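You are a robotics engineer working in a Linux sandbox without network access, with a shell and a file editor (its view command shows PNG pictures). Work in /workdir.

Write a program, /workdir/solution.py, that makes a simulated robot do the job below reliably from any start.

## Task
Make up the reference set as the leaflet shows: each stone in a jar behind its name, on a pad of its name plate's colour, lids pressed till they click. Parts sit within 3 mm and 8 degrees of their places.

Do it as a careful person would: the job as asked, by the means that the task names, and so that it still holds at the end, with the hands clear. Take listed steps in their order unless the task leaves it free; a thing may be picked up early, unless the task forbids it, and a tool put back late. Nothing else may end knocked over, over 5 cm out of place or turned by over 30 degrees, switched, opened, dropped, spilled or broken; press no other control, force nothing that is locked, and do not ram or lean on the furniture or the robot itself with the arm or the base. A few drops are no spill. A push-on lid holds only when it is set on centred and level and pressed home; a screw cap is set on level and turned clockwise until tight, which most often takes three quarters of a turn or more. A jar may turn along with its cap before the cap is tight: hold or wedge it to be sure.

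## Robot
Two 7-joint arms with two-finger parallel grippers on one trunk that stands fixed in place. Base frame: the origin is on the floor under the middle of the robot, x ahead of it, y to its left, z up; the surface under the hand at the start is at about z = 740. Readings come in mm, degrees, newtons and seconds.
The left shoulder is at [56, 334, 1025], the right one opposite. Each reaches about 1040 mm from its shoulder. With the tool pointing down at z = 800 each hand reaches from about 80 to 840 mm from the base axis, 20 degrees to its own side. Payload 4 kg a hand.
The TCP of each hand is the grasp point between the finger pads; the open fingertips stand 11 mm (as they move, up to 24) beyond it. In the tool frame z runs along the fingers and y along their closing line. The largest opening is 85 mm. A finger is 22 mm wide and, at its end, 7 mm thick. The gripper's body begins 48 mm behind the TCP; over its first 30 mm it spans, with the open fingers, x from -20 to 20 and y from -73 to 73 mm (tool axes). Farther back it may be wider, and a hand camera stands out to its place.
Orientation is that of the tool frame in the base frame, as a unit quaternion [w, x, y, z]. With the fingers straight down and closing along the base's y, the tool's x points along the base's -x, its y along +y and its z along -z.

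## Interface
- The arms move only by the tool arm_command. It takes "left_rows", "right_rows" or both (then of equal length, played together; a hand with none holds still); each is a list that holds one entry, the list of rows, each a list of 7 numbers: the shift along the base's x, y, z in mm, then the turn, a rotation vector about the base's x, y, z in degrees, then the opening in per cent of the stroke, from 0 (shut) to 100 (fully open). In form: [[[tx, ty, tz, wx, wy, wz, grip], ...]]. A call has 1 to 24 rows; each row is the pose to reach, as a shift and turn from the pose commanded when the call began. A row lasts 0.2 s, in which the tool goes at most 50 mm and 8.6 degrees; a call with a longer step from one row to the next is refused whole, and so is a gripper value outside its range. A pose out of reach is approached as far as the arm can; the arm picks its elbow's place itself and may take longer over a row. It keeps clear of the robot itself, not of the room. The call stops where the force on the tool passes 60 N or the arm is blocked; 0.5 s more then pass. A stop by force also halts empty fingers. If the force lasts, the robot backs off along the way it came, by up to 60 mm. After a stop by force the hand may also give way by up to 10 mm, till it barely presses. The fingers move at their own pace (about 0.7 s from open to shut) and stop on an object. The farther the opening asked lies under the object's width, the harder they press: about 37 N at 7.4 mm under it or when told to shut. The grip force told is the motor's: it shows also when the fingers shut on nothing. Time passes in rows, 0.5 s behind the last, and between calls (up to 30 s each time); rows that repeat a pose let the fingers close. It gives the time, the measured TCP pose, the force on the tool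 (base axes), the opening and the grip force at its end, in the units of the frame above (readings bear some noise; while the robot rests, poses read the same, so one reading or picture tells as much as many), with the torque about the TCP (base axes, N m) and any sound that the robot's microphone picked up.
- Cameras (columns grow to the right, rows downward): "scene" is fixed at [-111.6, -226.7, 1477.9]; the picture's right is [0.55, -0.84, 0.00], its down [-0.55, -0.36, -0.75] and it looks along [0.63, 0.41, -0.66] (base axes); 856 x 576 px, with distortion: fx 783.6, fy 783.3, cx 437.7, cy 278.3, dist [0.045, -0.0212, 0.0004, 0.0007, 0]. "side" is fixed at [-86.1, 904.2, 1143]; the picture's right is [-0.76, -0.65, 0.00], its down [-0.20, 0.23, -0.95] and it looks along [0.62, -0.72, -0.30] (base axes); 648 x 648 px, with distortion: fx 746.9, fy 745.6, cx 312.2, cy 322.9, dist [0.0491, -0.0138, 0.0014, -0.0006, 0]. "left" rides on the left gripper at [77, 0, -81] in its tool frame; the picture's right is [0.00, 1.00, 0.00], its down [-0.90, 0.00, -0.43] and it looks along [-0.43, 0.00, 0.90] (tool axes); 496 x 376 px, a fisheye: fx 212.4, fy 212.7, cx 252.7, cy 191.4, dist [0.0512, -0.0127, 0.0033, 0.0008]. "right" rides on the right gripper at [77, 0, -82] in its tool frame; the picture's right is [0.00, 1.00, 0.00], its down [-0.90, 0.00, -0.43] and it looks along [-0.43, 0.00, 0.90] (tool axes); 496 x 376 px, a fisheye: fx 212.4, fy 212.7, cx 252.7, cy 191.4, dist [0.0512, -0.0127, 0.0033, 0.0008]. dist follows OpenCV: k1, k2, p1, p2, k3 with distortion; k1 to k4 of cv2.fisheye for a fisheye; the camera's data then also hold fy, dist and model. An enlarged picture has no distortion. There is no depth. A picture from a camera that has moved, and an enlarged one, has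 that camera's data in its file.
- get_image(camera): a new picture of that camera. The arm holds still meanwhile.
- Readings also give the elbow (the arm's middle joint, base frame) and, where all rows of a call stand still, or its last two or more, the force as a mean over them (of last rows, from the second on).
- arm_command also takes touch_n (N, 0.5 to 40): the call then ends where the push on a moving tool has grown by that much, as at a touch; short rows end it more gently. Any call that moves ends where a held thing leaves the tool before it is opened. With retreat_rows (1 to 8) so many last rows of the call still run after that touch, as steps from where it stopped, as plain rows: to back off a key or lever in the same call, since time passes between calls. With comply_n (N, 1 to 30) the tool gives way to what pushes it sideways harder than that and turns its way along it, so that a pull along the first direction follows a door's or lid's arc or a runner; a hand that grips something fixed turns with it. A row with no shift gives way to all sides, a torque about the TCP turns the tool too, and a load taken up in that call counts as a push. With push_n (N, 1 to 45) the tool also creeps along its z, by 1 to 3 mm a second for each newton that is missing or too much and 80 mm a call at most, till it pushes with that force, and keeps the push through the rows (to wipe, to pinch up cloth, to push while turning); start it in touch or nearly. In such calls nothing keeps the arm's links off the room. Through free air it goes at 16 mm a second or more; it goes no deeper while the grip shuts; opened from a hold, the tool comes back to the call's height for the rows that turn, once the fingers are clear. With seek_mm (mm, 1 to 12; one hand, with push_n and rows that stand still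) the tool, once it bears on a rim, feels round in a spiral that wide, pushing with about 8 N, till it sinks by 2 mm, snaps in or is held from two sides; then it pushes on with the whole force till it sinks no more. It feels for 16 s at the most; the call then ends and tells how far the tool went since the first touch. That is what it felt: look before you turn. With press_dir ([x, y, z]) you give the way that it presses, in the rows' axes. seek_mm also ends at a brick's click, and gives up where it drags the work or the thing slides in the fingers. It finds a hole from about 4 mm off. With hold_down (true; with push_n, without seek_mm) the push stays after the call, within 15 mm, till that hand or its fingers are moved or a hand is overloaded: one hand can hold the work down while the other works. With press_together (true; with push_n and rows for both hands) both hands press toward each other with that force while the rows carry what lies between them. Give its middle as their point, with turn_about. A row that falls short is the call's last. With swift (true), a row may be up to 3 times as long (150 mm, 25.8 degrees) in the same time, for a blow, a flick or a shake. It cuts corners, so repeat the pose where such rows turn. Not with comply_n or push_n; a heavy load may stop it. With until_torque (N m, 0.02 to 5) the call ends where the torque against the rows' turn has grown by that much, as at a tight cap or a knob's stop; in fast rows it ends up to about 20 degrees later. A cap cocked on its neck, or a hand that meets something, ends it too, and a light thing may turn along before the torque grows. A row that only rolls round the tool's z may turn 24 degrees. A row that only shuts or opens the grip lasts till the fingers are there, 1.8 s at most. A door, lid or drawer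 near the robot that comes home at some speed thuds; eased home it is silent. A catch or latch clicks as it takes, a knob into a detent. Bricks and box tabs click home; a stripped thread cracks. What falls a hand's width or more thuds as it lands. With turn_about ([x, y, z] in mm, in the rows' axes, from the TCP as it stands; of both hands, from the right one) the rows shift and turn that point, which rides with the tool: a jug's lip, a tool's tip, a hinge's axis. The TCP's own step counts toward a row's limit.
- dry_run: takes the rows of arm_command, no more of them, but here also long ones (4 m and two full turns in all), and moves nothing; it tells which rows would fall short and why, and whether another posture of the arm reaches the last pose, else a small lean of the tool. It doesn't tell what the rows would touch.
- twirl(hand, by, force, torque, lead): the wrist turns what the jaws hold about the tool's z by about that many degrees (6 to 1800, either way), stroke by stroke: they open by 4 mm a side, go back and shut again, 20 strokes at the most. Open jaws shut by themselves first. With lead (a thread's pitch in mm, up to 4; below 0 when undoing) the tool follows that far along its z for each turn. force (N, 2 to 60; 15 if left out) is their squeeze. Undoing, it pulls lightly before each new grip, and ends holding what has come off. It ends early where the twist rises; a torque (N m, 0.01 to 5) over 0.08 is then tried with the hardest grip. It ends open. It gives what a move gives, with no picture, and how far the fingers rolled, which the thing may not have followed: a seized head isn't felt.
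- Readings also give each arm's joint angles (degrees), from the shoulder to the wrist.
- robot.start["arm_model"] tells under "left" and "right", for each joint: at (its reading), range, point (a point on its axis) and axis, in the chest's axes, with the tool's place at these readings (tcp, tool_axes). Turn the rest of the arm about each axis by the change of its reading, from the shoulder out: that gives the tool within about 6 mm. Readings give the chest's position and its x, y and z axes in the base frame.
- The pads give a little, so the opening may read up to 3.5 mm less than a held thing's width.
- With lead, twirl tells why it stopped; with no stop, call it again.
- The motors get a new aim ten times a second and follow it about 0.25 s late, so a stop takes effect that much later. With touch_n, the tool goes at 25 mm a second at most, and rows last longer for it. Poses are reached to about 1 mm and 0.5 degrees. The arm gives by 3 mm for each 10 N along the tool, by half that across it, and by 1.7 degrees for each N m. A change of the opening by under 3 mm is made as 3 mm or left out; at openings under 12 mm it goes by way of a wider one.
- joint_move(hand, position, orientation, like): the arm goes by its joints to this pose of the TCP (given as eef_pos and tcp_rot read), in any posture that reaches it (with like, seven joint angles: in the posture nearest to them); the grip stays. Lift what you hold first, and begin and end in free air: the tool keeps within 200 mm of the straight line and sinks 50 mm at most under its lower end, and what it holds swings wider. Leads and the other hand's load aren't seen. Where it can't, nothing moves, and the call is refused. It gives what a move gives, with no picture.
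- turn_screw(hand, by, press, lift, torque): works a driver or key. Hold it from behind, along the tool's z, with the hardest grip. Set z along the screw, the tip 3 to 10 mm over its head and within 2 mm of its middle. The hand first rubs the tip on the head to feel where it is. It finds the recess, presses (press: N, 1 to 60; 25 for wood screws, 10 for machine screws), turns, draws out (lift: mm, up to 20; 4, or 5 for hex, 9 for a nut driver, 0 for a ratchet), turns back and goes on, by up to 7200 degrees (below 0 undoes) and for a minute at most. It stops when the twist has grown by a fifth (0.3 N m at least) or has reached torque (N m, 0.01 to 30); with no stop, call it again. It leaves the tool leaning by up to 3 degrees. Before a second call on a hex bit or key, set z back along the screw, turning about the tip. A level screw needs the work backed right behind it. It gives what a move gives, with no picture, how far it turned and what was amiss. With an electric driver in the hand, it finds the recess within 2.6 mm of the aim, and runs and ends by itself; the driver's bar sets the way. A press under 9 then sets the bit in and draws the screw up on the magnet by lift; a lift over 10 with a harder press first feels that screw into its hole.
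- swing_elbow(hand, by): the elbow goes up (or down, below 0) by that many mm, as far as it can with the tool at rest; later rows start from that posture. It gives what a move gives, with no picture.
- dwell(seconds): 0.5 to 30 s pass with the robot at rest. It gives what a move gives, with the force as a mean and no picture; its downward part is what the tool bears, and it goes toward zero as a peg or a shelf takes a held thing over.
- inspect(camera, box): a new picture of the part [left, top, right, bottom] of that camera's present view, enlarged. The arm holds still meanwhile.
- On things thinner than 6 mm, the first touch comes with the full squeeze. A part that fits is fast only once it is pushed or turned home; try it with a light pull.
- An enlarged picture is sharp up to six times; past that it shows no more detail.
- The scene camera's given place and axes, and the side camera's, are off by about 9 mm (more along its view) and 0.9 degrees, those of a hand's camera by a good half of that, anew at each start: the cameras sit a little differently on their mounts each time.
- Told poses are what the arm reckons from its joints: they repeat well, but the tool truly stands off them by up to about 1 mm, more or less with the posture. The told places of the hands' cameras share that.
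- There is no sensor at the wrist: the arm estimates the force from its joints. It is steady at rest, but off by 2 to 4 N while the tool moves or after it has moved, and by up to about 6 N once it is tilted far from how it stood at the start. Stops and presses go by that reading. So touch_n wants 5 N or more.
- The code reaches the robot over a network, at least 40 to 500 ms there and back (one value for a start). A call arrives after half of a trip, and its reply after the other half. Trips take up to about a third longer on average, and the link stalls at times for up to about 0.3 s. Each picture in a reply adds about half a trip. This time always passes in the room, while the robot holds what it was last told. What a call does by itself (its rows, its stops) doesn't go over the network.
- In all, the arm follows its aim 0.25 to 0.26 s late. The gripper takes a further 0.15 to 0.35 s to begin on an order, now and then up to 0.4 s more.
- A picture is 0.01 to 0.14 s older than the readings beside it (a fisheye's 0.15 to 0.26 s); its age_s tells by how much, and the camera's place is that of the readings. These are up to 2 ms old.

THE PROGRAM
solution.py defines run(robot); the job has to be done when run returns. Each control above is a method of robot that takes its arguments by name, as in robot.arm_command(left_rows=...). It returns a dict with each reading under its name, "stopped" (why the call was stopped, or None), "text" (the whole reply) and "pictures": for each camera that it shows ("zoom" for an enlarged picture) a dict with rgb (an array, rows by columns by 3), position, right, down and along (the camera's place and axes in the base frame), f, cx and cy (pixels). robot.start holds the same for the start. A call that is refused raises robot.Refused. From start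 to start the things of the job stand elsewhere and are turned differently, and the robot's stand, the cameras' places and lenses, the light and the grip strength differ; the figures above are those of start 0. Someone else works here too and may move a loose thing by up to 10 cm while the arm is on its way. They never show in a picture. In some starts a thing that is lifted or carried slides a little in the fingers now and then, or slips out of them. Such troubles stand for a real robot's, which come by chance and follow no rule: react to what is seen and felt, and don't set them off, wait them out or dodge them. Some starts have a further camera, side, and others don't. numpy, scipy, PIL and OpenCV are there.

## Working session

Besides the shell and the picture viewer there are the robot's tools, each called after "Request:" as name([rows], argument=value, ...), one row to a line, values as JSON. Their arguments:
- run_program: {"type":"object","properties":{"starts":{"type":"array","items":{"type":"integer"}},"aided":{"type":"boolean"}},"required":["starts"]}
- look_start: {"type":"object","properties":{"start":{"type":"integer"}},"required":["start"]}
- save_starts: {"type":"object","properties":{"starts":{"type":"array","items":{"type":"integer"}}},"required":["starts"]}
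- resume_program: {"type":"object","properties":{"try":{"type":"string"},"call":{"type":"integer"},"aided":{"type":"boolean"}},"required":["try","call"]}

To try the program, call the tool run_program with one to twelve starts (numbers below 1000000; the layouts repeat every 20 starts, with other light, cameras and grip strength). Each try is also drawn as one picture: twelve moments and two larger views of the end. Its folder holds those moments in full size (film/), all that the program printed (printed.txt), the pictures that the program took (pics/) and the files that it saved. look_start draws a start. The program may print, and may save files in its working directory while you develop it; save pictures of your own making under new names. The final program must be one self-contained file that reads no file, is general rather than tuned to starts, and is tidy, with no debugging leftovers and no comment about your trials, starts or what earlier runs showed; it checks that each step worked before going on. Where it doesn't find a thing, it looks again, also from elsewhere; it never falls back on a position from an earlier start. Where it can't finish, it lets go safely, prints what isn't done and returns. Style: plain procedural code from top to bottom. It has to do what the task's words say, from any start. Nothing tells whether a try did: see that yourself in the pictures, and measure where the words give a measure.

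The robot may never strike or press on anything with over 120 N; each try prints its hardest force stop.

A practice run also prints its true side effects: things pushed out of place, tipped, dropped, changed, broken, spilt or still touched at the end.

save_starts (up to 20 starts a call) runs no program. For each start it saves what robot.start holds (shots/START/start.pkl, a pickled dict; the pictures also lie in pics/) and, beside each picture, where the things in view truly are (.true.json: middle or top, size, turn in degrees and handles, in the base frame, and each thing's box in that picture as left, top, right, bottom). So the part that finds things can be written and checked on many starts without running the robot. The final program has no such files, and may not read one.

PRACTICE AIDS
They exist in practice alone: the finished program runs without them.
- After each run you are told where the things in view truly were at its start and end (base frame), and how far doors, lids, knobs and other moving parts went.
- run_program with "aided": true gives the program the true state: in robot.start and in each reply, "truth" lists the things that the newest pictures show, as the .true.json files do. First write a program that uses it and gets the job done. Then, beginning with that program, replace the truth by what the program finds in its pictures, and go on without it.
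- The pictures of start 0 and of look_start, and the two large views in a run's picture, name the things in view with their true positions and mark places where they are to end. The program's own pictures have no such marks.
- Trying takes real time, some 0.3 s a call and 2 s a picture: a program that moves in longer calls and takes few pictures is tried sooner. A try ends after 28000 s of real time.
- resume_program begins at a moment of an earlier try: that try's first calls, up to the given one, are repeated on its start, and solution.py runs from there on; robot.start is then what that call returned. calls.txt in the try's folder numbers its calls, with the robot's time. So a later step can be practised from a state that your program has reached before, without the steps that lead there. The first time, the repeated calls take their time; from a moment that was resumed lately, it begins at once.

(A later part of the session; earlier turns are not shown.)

View /workdir/v/m0.png

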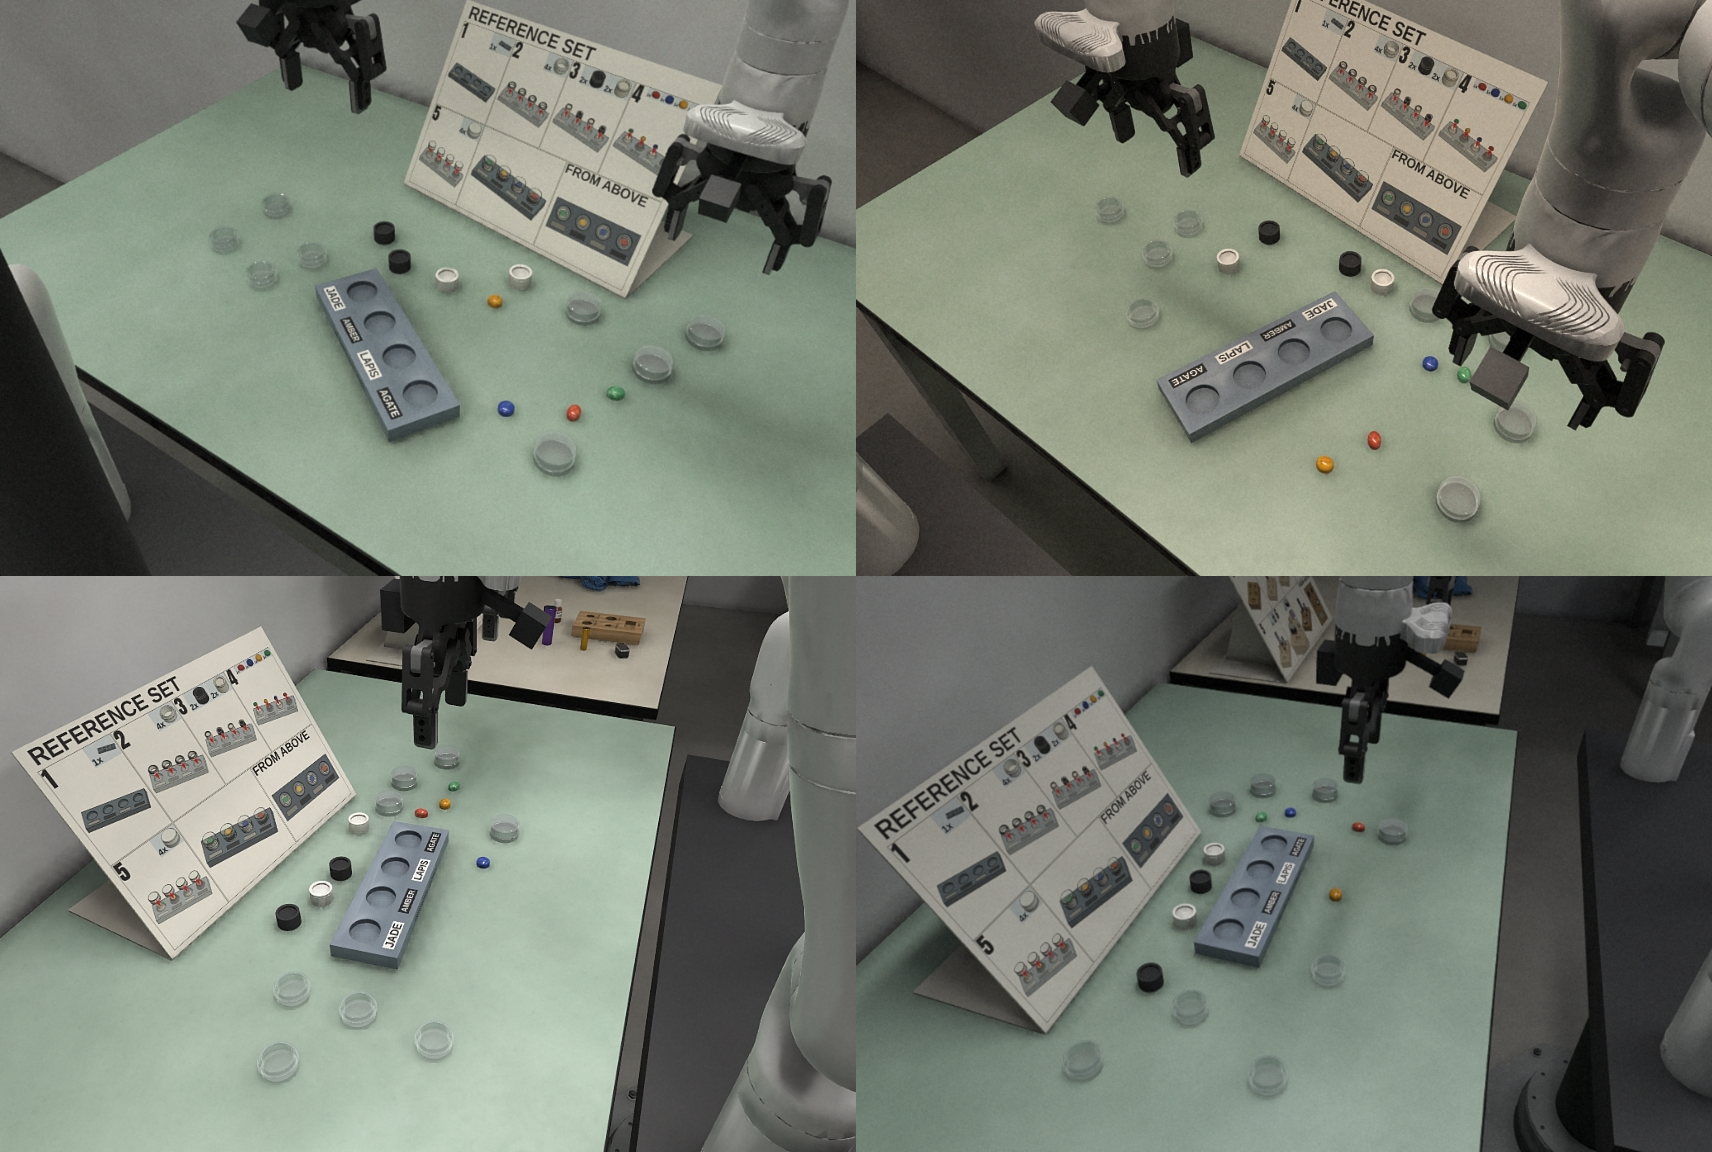

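View /workdir/v/m1.png

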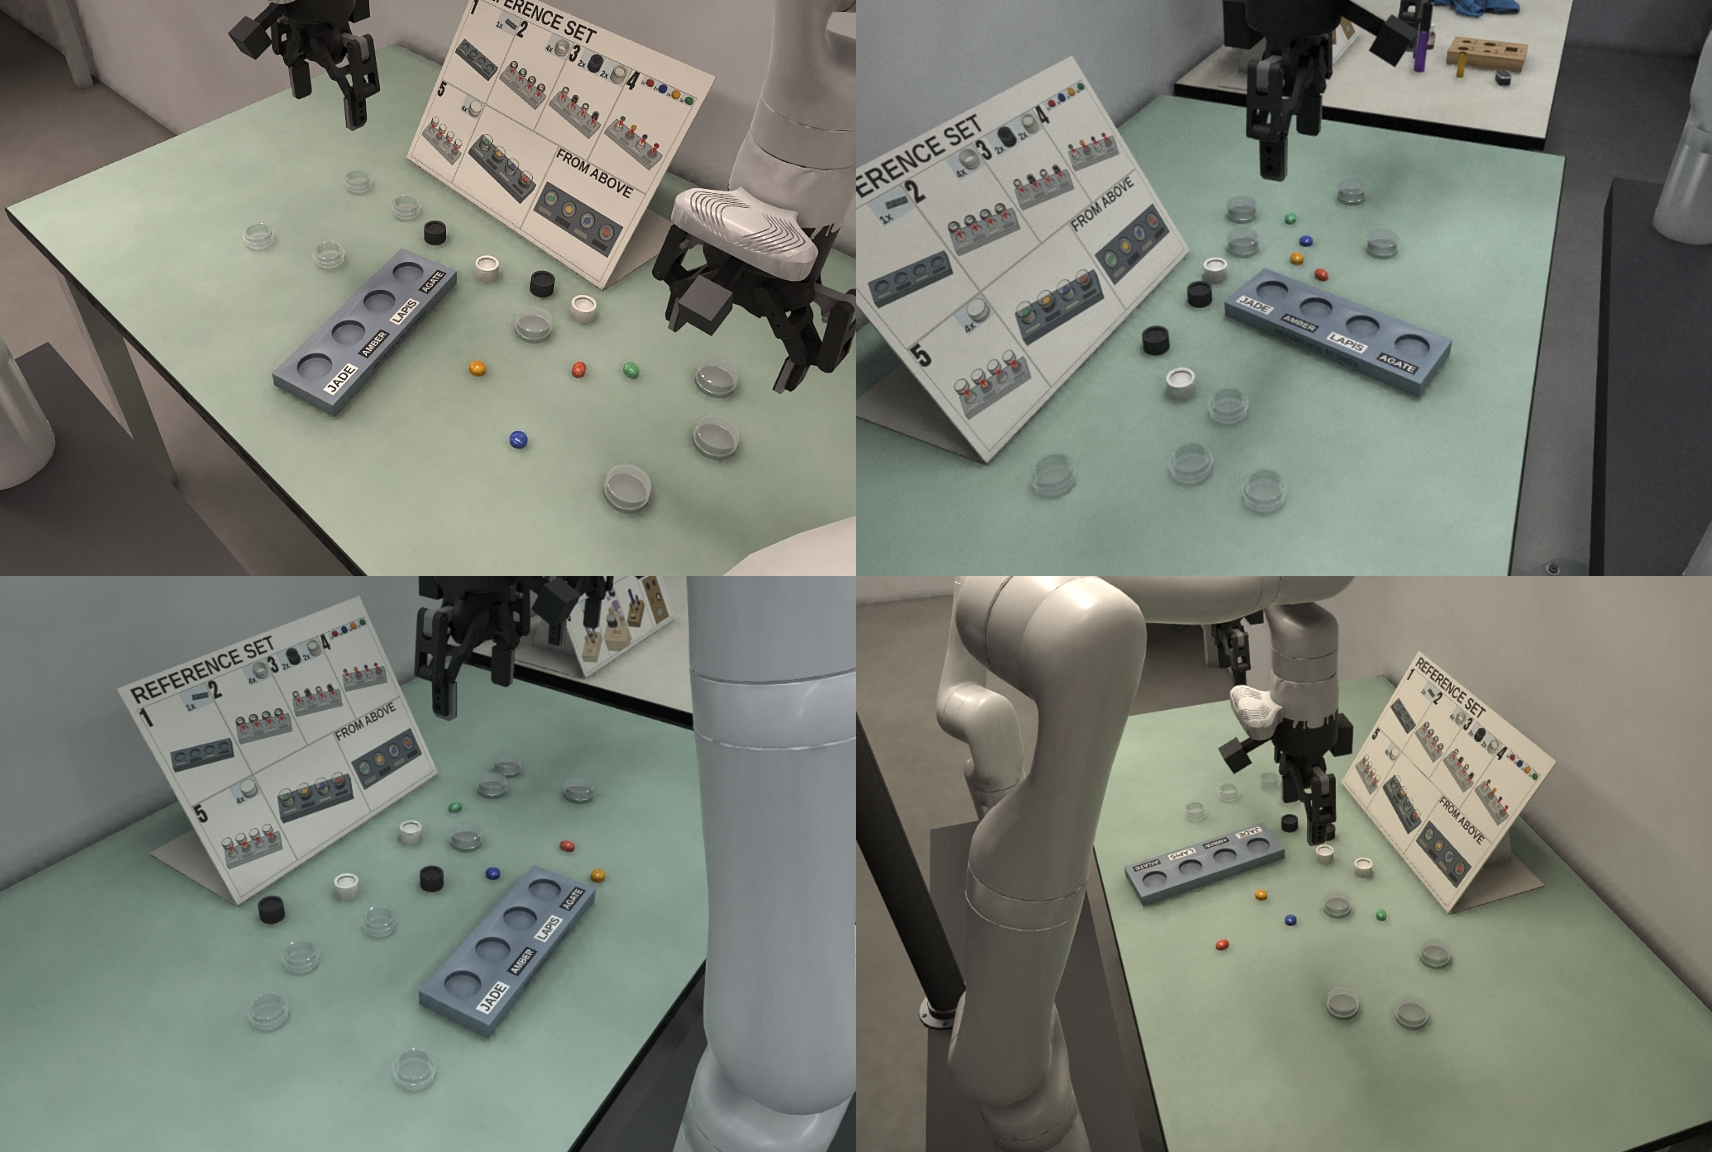

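View /workdir/v/m2.png

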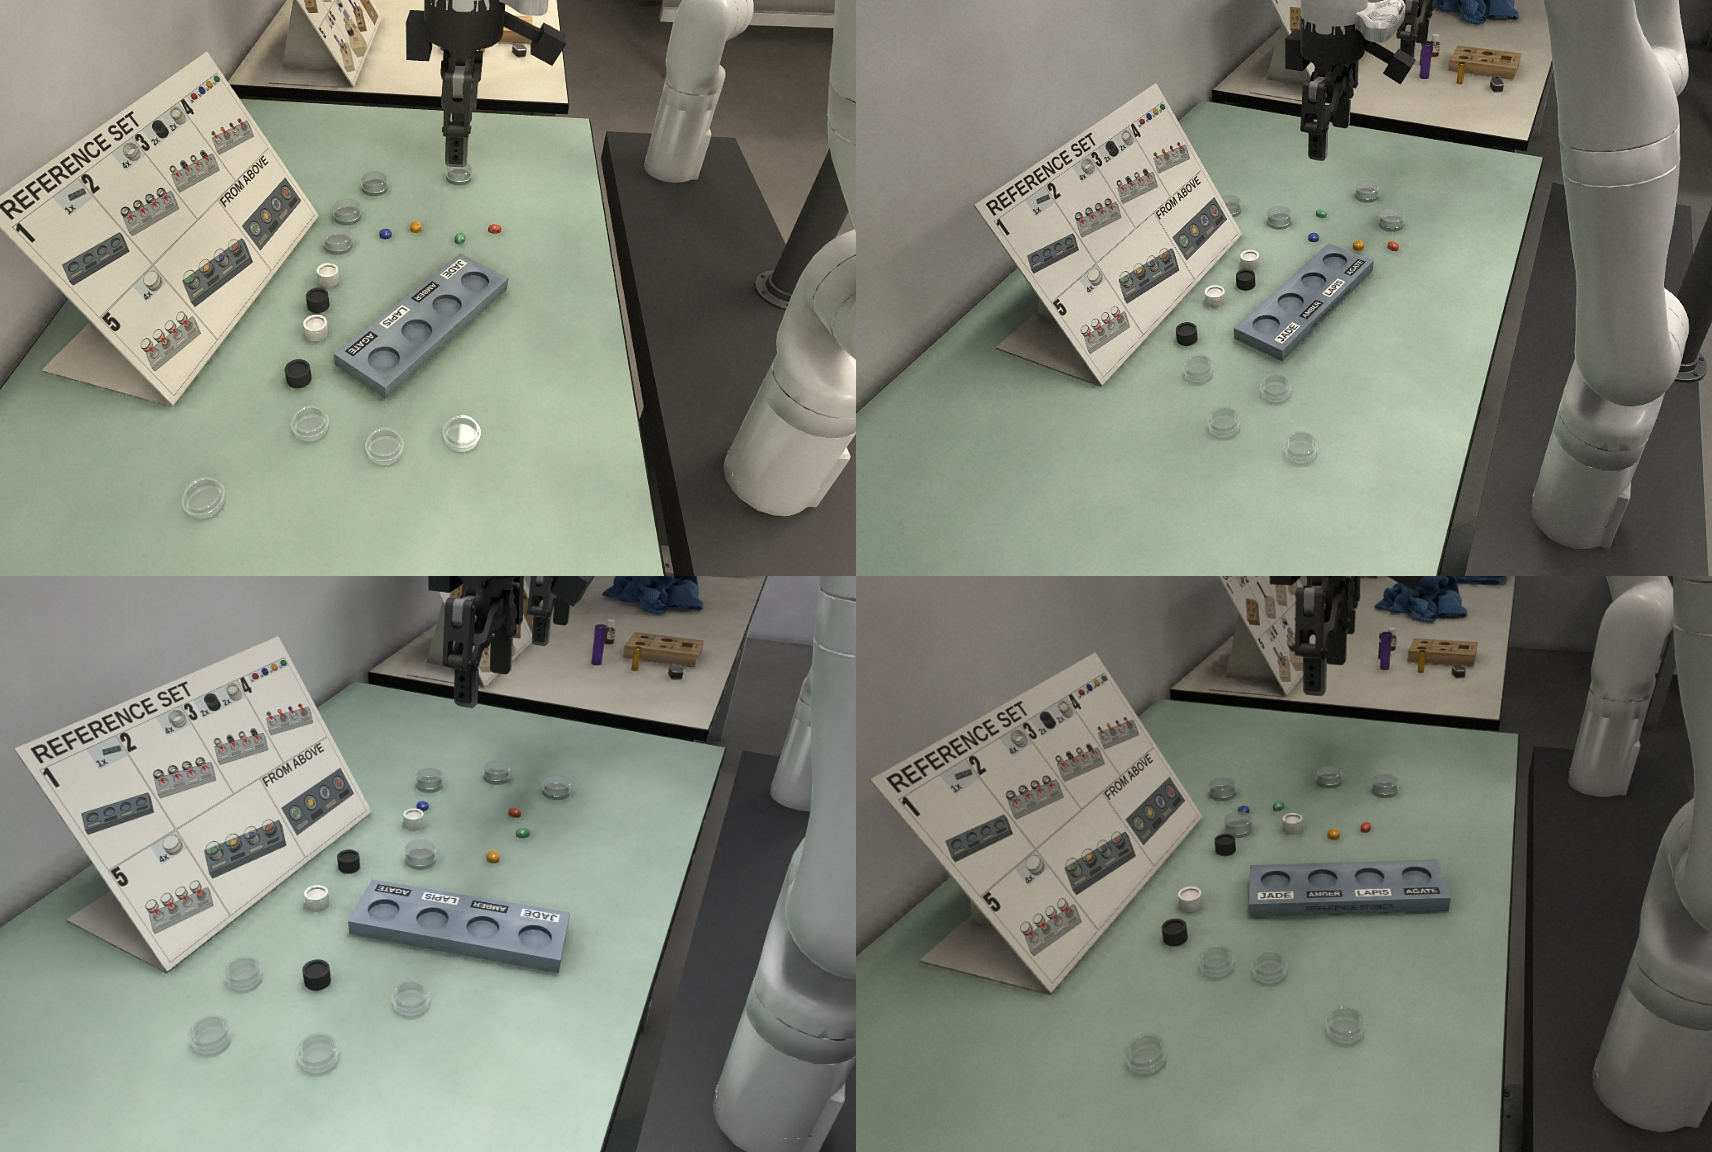

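View /workdir/v/m3.png

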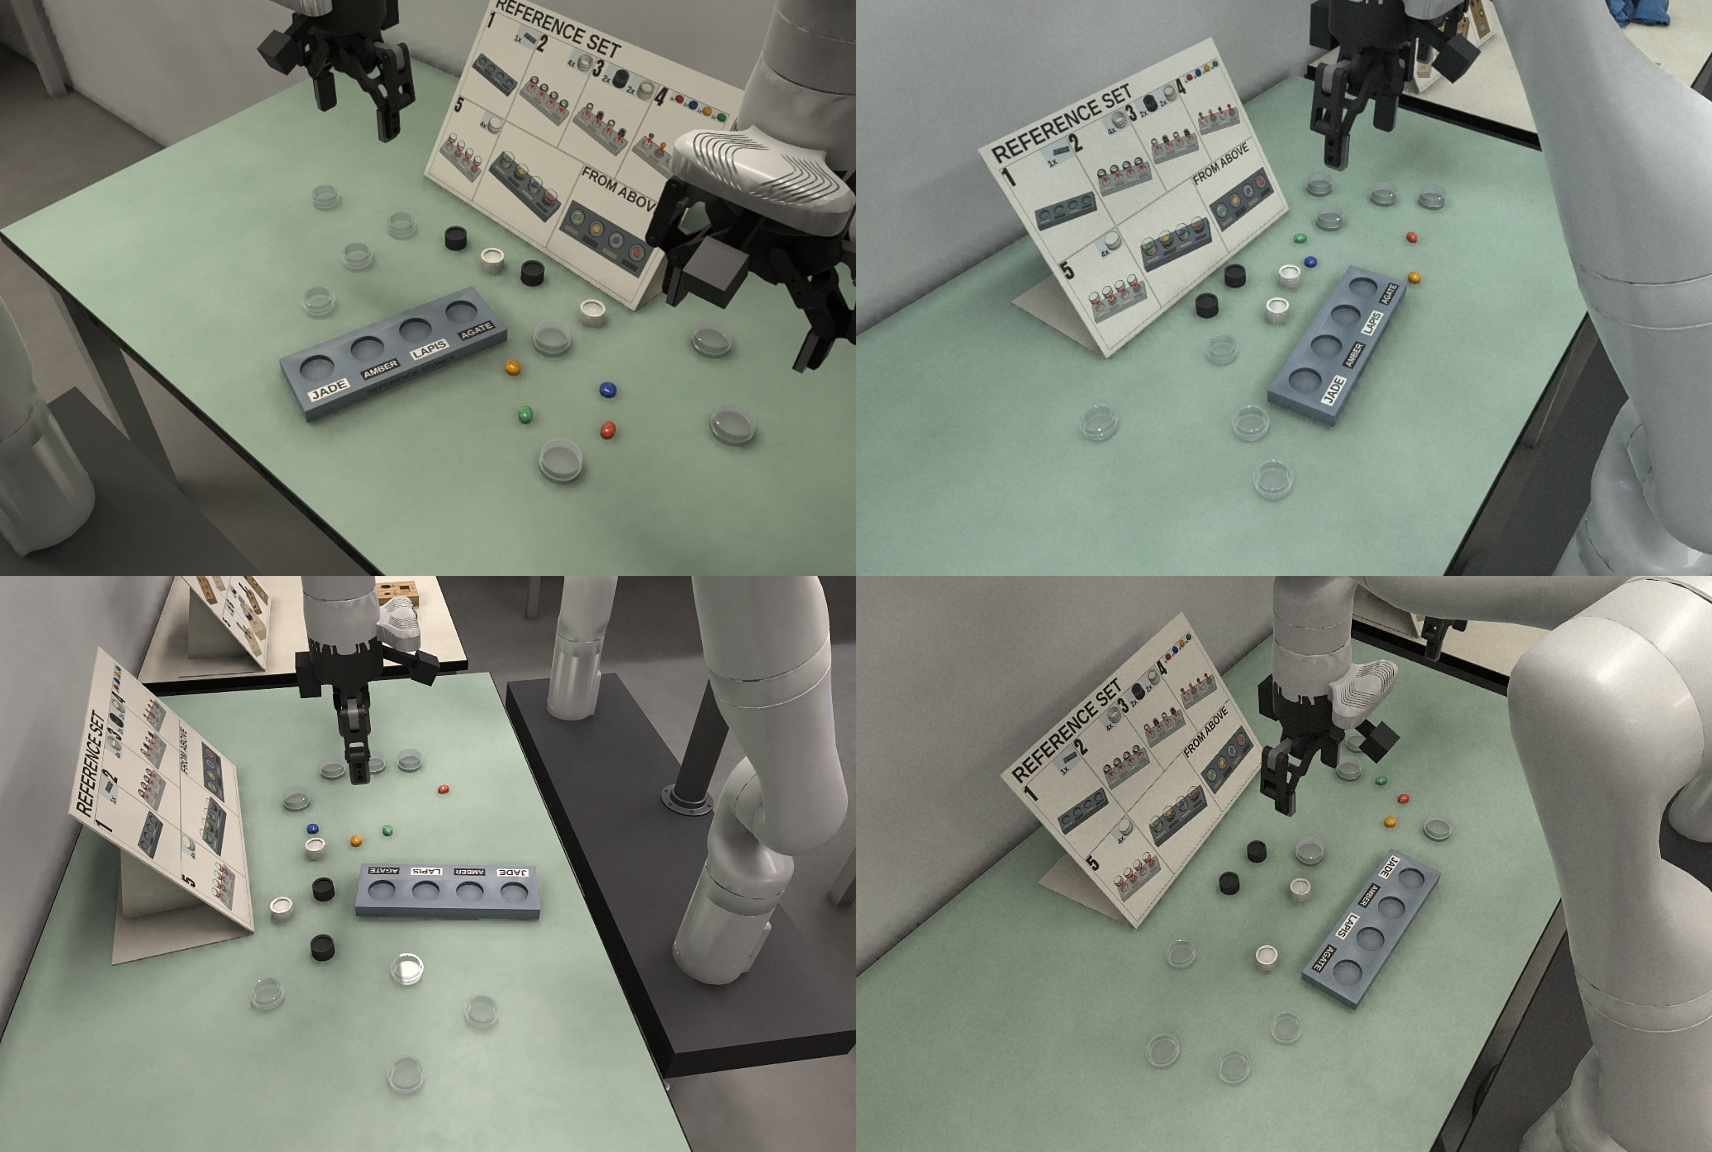

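View /workdir/v/m4.png

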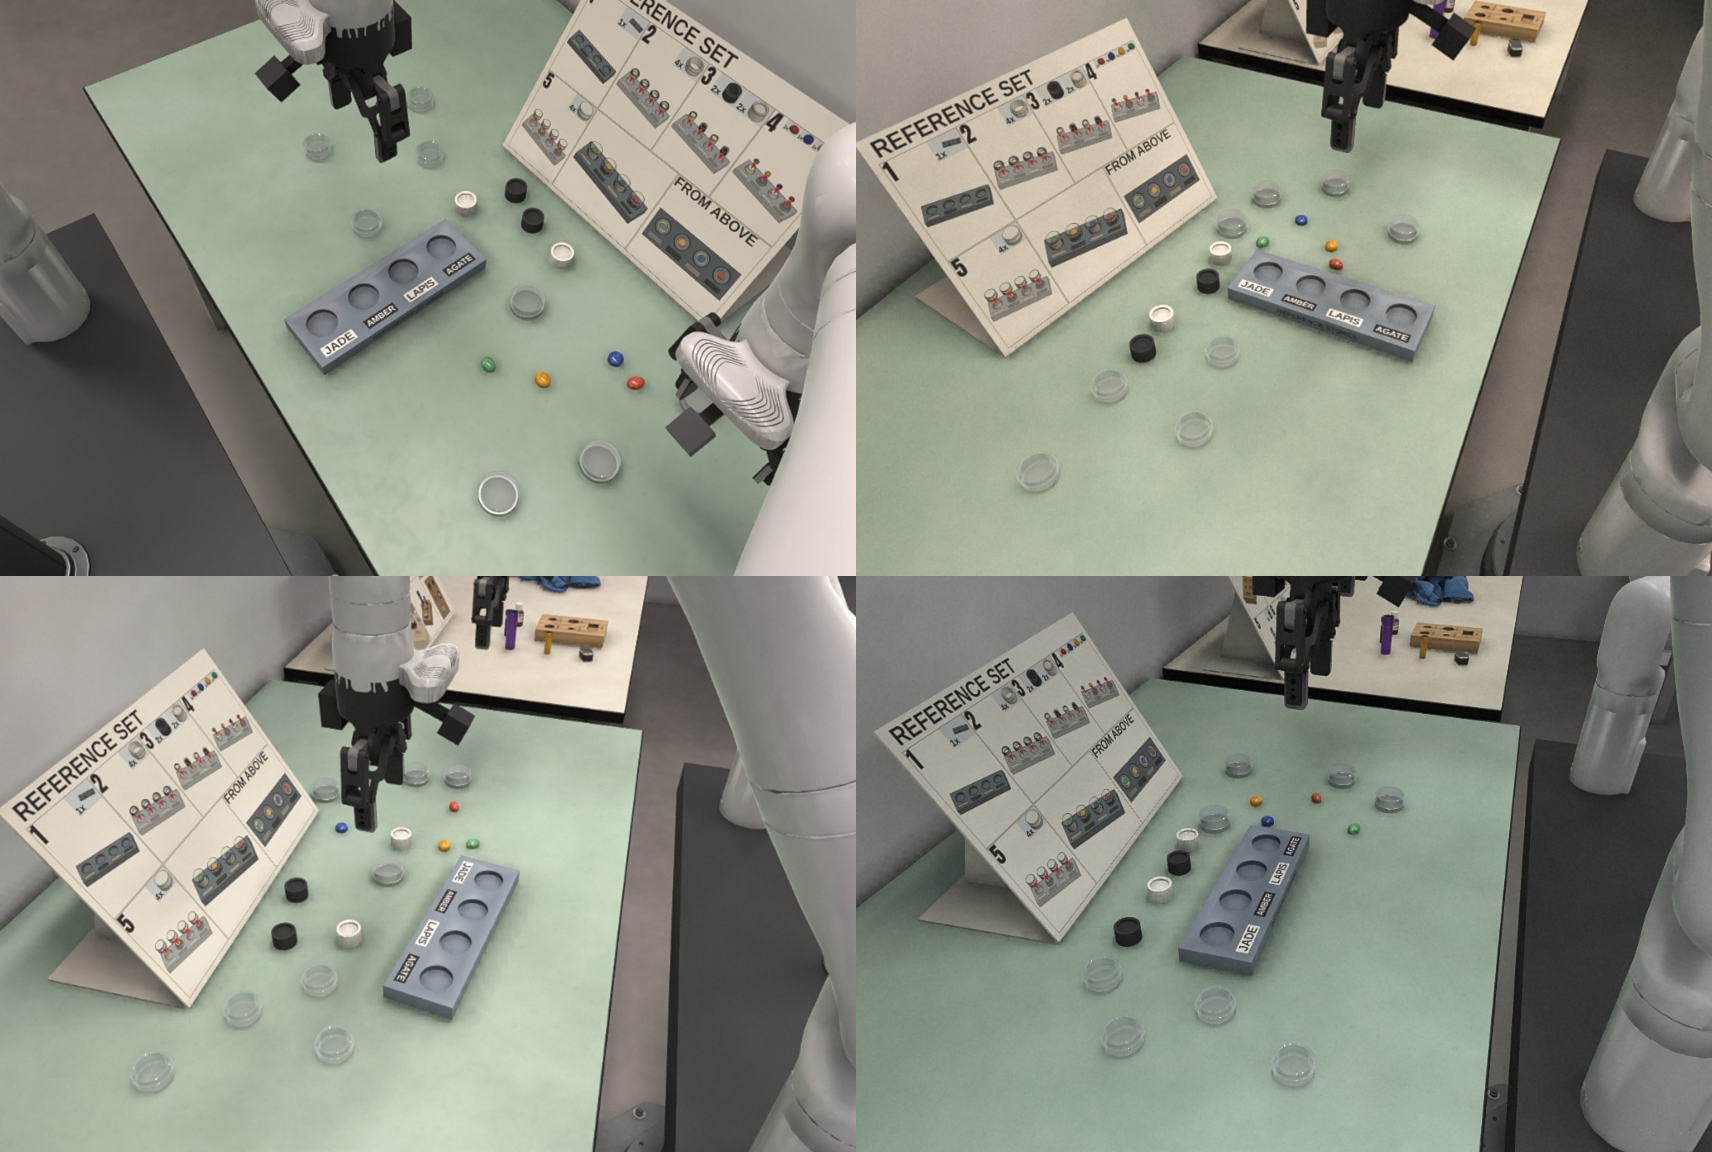

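```bash
cd /workdir; cat > solution.py <<'E'
import numpy as np, cv2, pickle
def run(robot):
    print([m for m in dir(robot) if not m.startswith('_')])
    for k,(cam,box) in enumerate([('side',[0,170,170,340]),('side',[120,170,290,340]),('side',[20,280,190,420]),('side',[140,250,310,400]),
        ('side',[20,420,140,550]),('side',[320,290,430,400]),('side',[150,340,320,450]),('side',[400,330,510,440]),('side',[240,370,490,470]),
        ('scene',[480,370,640,490]),('scene',[300,250,480,450])]):
        r=robot.inspect(camera=cam,box=box)
        p=r['pictures']['zoom']
        print(k,{a:(b if a!='rgb' else b.shape) for a,b in p.items()}, list(r['pictures']))
        cv2.imwrite(f'z{k}.png',p['rgb'][...,::-1])
    print(r['text'])
    print(r.keys())
    print(r.get('truth'))
E
```

```text
(no output)
```

Request:
run_program(starts=[0], aided=true)

```text
start 0: the program ran to its end; ended at 8 s after 11 calls; force stops 0; side effects: none; picture: runs/002_start0/film.png
truly, at the start (base frame, mm): jar holder middle [422.0, 216.0, 752.0], turned -122.0 degrees; gem jar middle [441.0, 443.0, 751.0], turned -95.0 degrees; jar pad middle [577.0, 220.0, 751.0], turned 5.0 degrees; jade stone middle [525.0, -59.0, 746.0], turned -58.0 degrees; gem jar middle [469.0, 545.0, 751.0], turned -93.0 degrees; jar pad middle [615.0, 357.0, 751.0], turned -90.0 degrees; amber stone middle [584.0, 145.0, 746.0], turned 90.0 degrees; gem jar middle [514.0, 413.0, 751.0], turned -88.0 degrees; jar pad middle [640.0, 138.0, 751.0], turned -22.0 degrees; lapis stone middle [430.0, 38.0, 745.0], turned -47.0 degrees; gem jar middle [577.0, 540.0, 751.0], turned -103.0 degrees; jar pad middle [573.0, 298.0, 751.0], turned -121.0 degrees; agate stone middle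 [470.0, -31.0, 746.0], turned 6.0 degrees; jar lid middle [400.0, -41.0, 752.0], turned -128.0 degrees; jar lid middle [680.0, -113.0, 752.0], turned -65.0 degrees; jar lid middle [588.0, -79.0, 752.0], turned -84.0 degrees
truly, at the end (base frame, mm): jar holder middle [422.0, 216.0, 752.0], turned -122.0 degrees; gem jar middle [441.0, 443.0, 751.0], turned -95.0 degrees; jar pad middle [577.0, 220.0, 751.0], turned 5.0 degrees; jade stone middle [525.0, -59.0, 746.0], turned -58.0 degrees; gem jar middle [469.0, 545.0, 751.0], turned -93.0 degrees; jar pad middle [615.0, 357.0, 751.0], turned -90.0 degrees; amber stone middle [584.0, 145.0, 746.0], turned 90.0 degrees; gem jar middle [514.0, 413.0, 751.0], turned -88.0 degrees; jar pad middle [640.0, 138.0, 751.0], turned -22.0 degrees; lapis stone middle [430.0, 38.0, 745.0], turned -47.0 degrees; gem jar middle [577.0, 540.0, 751.0], turned -103.0 degrees; jar pad middle [573.0, 298.0, 751.0], turned -121.0 degrees; agate stone middle [470.0, -31.0, 746.0], turned 6.0 degrees; jar lid middle [400.0, -41.0, 752.0], turned -128.0 degrees; jar lid middle [680.0, -113.0, 752.0], turned -65.0 degrees; jar lid middle [588.0, -79.0, 752.0], turned -84.0 degrees
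 -0.7548]), 'along': array([ 0.6327,  0.4115, -0.656 ]), 'f': 2255.7, 'cx': 565.0, 'cy': 81.5, 'age_s': 0.096, 'rgb': (575, 856, 3)} ['zoom']
2.88 times; it has an f, cx and cy of its own
dict_keys(['stopped', 'text', '2.88 times; it has an f, cx and cy of its own', 'truth', 'pictures'])
[{'name': 'jar holder', 'centre': [422.0, 216.0, 752.0], 'size': [270.0, 90.0, 25.0], 'yaw': -122.0, 'tilt': 0, 'foot_top_z': [740.0, 765.0]}, {'name': 'gem jar', 'centre': [441.0, 443.0, 751.0], 'size': [45.0, 45.0, 22.0], 'yaw': -95.0, 'tilt': 0, 'foot_top_z': [740.0, 762.0]}, {'name': 'jar pad', 'centre': [577.0, 220.0, 751.0], 'size': [32.0, 32.0, 22.0], 'yaw': 5.0, 'tilt': 0, 'foot_top_z': [740.0, 762.0]}, {'name': 'jade stone', 'centre': [525.0, -59.0, 746.0], 'size': [22.0, 17.0, 12.0], 'yaw': -58.0, 'tilt': 0, 'foot_top_z': [740.0, 752.0]}, {'name': 'gem jar', 'centre': [469.0, 545.0, 751.0], 'size': [45.0, 45.0, 22.0], 'yaw': -93.0, 'tilt': 0, 'foot_top_z': [740.0, 762.0]}, {'name': 'jar pad', 'centre': [615.0, 357.0, 751.0], 'size': [32.0, 32.0, 22.0], 'yaw': -90.0, 'tilt': 0, 'foot_top_z': [740.0, 762.0]}, {'name': 'amber stone', 'centre': [584.0, 145.0, 746.0], 'size': [21.0, 19.0, 13.0], 'yaw': 90.0, 'tilt': 0, 'foot_top_z': [740.0, 753.0]}, {'name': 'gem jar', 'centre': [514.0, 413.0, 751.0], 'size': [45.0, 45.0, 22.0], 'yaw': -88.0, 'tilt': 0, 'foot_top_z': [740.0, 762.0]}, {'name': 'jar pad', 'centre': [640.0, 138.0, 751.0], 'size': [32.0, 32.0, 22.0], 'yaw': -22.0, 'tilt': 0, 'foot_top_z': [740.0, 762.0]}, {'name': 'lapis stone', 'centre': [430.0, 38.0, 745.0], 'size': [20.0, 20.0, 11.0], 'yaw': -47.0, 'tilt': 0, 'foot_top_z': [740.0, 751.0]}, {'name': 'gem jar', 'centre': [577.0, 540.0, 751.0], 'size': [45.0, 45.0, 22.0], 'yaw': -103.0, 'tilt': 0, 'foot_top_z': [740.0,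 762.0]}, {'name': 'jar pad', 'centre': [573.0, 298.0, 751.0], 'size': [32.0, 32.0, 22.0], 'yaw': -121.0, 'tilt': 0, 'foot_top_z': [740.0, 762.0]}, {'name': 'agate stone', 'centre': [470.0, -31.0, 746.0], 'size': [22.0, 16.0, 12.0], 'yaw': 6.0, 'tilt': 0, 'foot_top_z': [740.0, 752.0]}, {'name': 'jar lid', 'centre': [400.0, -41.0, 752.0], 'size': [46.0, 46.0, 24.0], 'yaw': -128.0, 'tilt': 0, 'foot_top_z': [740.0, 764.0]}, {'name': 'jar lid', 'centre': [680.0, -113.0, 752.0], 'size': [46.0, 46.0, 24.0], 'yaw': -65.0, 'tilt': 0, 'foot_top_z': [740.0, 764.0]}, {'name': 'jar lid', 'centre': [588.0, -79.0, 752.0], 'size': [46.0, 46.0, 24.0], 'yaw': -84.0, 'tilt': 0, 'foot_top_z': [740.0, 764.0]}]
```

```bash
cd /workdir; ls -R runs; cat runs/002_start0/printed.txt | cut -c1-400; cat runs/002_start0/calls.txt; cd runs/002_start0; python3 -c "
import cv2,numpy as np,glob
def L(k):
    f=glob.glob(f'**/z{k}.png',recursive=True)[0]
    i=cv2.imread(f); o=np.zeros((648,856,3),np.uint8); o[:i.shape[0],:i.shape[1]]=i; return o[:,:648] if k<9 else o
cv2.imwrite('../../v/a.png',np.vstack([np.hstack([L(0),L(1)]),np.hstack([L(2),L(3)])]))
cv2.imwrite('../../v/b.png',np.vstack([np.hstack([L(4),L(5)]),np.hstack([L(6),L(7)])]))
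cv2.imwrite('../../v/c.png',np.hstack([L(9),L(10)]))
"
```

```text
runs:
002_start0

runs/002_start0:
calls.txt
film
film.png
pics
printed.txt
solution.py
z0.png
z1.png
z10.png
z2.png
z3.png
z4.png
z5.png
z6.png
z7.png
z8.png
z9.png

runs/002_start0/film:
00_0s.png
01_0s.png
02_0s.png
03_5s.png
04_5s.png
05_5s.png
06_5s.png
07_5s.png
08_5s.png
09_8s.png
10_8s.png
11_8s.png

runs/002_start0/pics:
000_left.json
000_left.png
000_right.json
000_right.png
000_scene.json
000_scene.png
000_side.json
000_side.png
001_zoom.json
001_zoom.png
002_zoom.json
002_zoom.png
003_zoom.json
003_zoom.png
004_zoom.json
004_zoom.png
005_zoom.json
005_zoom.png
006_zoom.json
006_zoom.png
007_zoom.json
007_zoom.png
008_zoom.json
008_zoom.png
010_zoom.json
010_zoom.png
011_zoom.json
011_zoom.png
012_zoom.json
012_zoom.png
['Refused', 'start']
0 {'position': array([ -86.1,  904.2, 1143. ]), 'right': array([-0.7593, -0.6507,  0.    ]), 'down': array([-0.1971,  0.23  , -0.953 ]), 'along': array([ 0.6201, -0.7237, -0.3029]), 'f': 2851.4, 'cx': 1185.0, 'cy': 582.8, 'age_s': 0.109, 'rgb': (648, 648, 3)} ['zoom']
1 {'position': array([ -86.1,  904.2, 1143. ]), 'right': array([-0.7593, -0.6507,  0.    ]), 'down': array([-0.1971,  0.23  , -0.953 ]), 'along': array([ 0.6201, -0.7237, -0.3029]), 'f': 2845.9, 'cx': 731.0, 'cy': 582.6, 'age_s': 0.103, 'rgb': (648, 648, 3)} ['zoom']
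2 {'position': array([ -86.1,  904.2, 1143. ]), 'right': array([-0.7593, -0.6507,  0.    ]), 'down': array([-0.1971,  0.23  , -0.953 ]), 'along': array([ 0.6201, -0.7237, -0.3029]), 'f': 2879.5, 'cx': 1117.5, 'cy': 219.7, 'age_s': 0.093, 'rgb': (648, 648, 3)} ['zoom']
3 {'position': array([ -86.1,  904.2, 1143. ]), 'right': array([-0.7593, -0.6507,  0.    ]), 'down': array([-0.1971,  0.23  , -0.953 ]), 'along': array([ 0.6201, -0.7237, -0.3029]), 'f': 2855.6, 'cx': 656.5, 'cy': 316.0, 'age_s': 0.084, 'rgb': (648, 648, 3)} ['zoom']
4 {'position': array([ -86.1,  904.2, 1143. ]), 'right': array([-0.7593, -0.6507,  0.    ]), 'down': array([-0.1971,  0.23  , -0.953 ]), 'along': array([ 0.6201, -0.7237, -0.3029]), 'f': 3741.7, 'cx': 1477.3, 'cy': -482.2, 'age_s': 0.104, 'rgb': (648, 648, 3)} ['zoom']
5 {'position': array([ -86.1,  904.2, 1143. ]), 'right': array([-0.7593, -0.6507,  0.    ]), 'down': array([-0.1971,  0.23  , -0.953 ]), 'along': array([ 0.6201, -0.7237, -0.3029]), 'f': 4397.3, 'cx': -45.4, 'cy': 193.8, 'age_s': 0.084, 'rgb': (648, 648, 3)} ['zoom']
6 {'position': array([ -86.1,  904.2, 1143. ]), 'right': array([-0.7593, -0.6507,  0.    ]), 'down': array([-0.1971,  0.23  , -0.953 ]), 'along': array([ 0.6201, -0.7237, -0.3029]), 'f': 2854.2, 'cx': 618.1, 'cy': 48.6, 'age_s': 0.094, 'rgb': (648, 648, 3)} ['zoom']
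7 {'position': array([ -86.1,  904.2, 1143. ]), 'right': array([-0.7593, -0.6507,  0.    ]), 'down': array([-0.1971,  0.23  , -0.953 ]), 'along': array([ 0.6201, -0.7237, -0.3029]), 'f': 4400.5, 'cx': -515.2, 'cy': -41.6, 'age_s': 0.108, 'rgb': (648, 648, 3)} ['zoom']
8 {'position': array([ -86.1,  904.2, 1143. ]), 'right': array([-0.7593, -0.6507,  0.    ]), 'down': array([-0.1971,  0.23  , -0.953 ]), 'along': array([ 0.6201, -0.7237, -0.3029]), 'f': 1939.7, 'cx': 187.3, 'cy': 72.1, 'age_s': 0.105, 'rgb': (648, 648, 3)} ['zoom']
9 {'position': array([-111.6, -226.7, 1477.9]), 'right': array([ 0.5453, -0.8383,  0.    ]), 'down': array([-0.5499, -0.3577, -0.7548]), 'along': array([ 0.6327,  0.4115, -0.656 ]), 'f': 3765.7, 'cx': -157.3, 'cy': -439.2, 'age_s': 0.103, 'rgb': (575, 856, 3)} ['zoom']
10 {'position': array([-111.6, -226.7, 1477.9]), 'right': array([ 0.5453, -0.8383,  0.    ]), 'down': array([-0.5499, -0.3577, -0.7548]), 'along': array([ 0.6327,  0.4115, -0.656 ]), 'f': 2255.7, 'cx': 565.0, 'cy': 81.5, 'age_s': 0.096, 'rgb': (575, 856, 3)} ['zoom']
2.88 times; it has an f, cx and cy of its own
dict_keys(['stopped', 'text', '2.88 times; it has an f, cx and cy of its own', 'truth', 'pictures'])
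[{'name': 'jar holder', 'centre': [422.0, 216.0, 752.0], 'size': [270.0, 90.0, 25.0], 'yaw': -122.0, 'tilt': 0, 'foot_top_z': [740.0, 765.0]}, {'name': 'gem jar', 'centre': [441.0, 443.0, 751.0], 'size': [45.0, 45.0, 22.0], 'yaw': -95.0, 'tilt': 0, 'foot_top_z': [740.0, 762.0]}, {'name': 'jar pad', 'centre': [577.0, 220.0, 751.0], 'size': [32.0, 32.0, 22.0], 'yaw': 5.0, 'tilt': 0, 'foot_top_z': [7
1 0.3 s inspect
2 1.1 s inspect
3 1.8 s inspect
4 2.5 s inspect
5 3.2 s inspect
6 4.1 s inspect
7 4.7 s inspect
8 5.4 s inspect
9 6.1 s inspect
10 6.7 s inspect
11 7.4 s inspect
```

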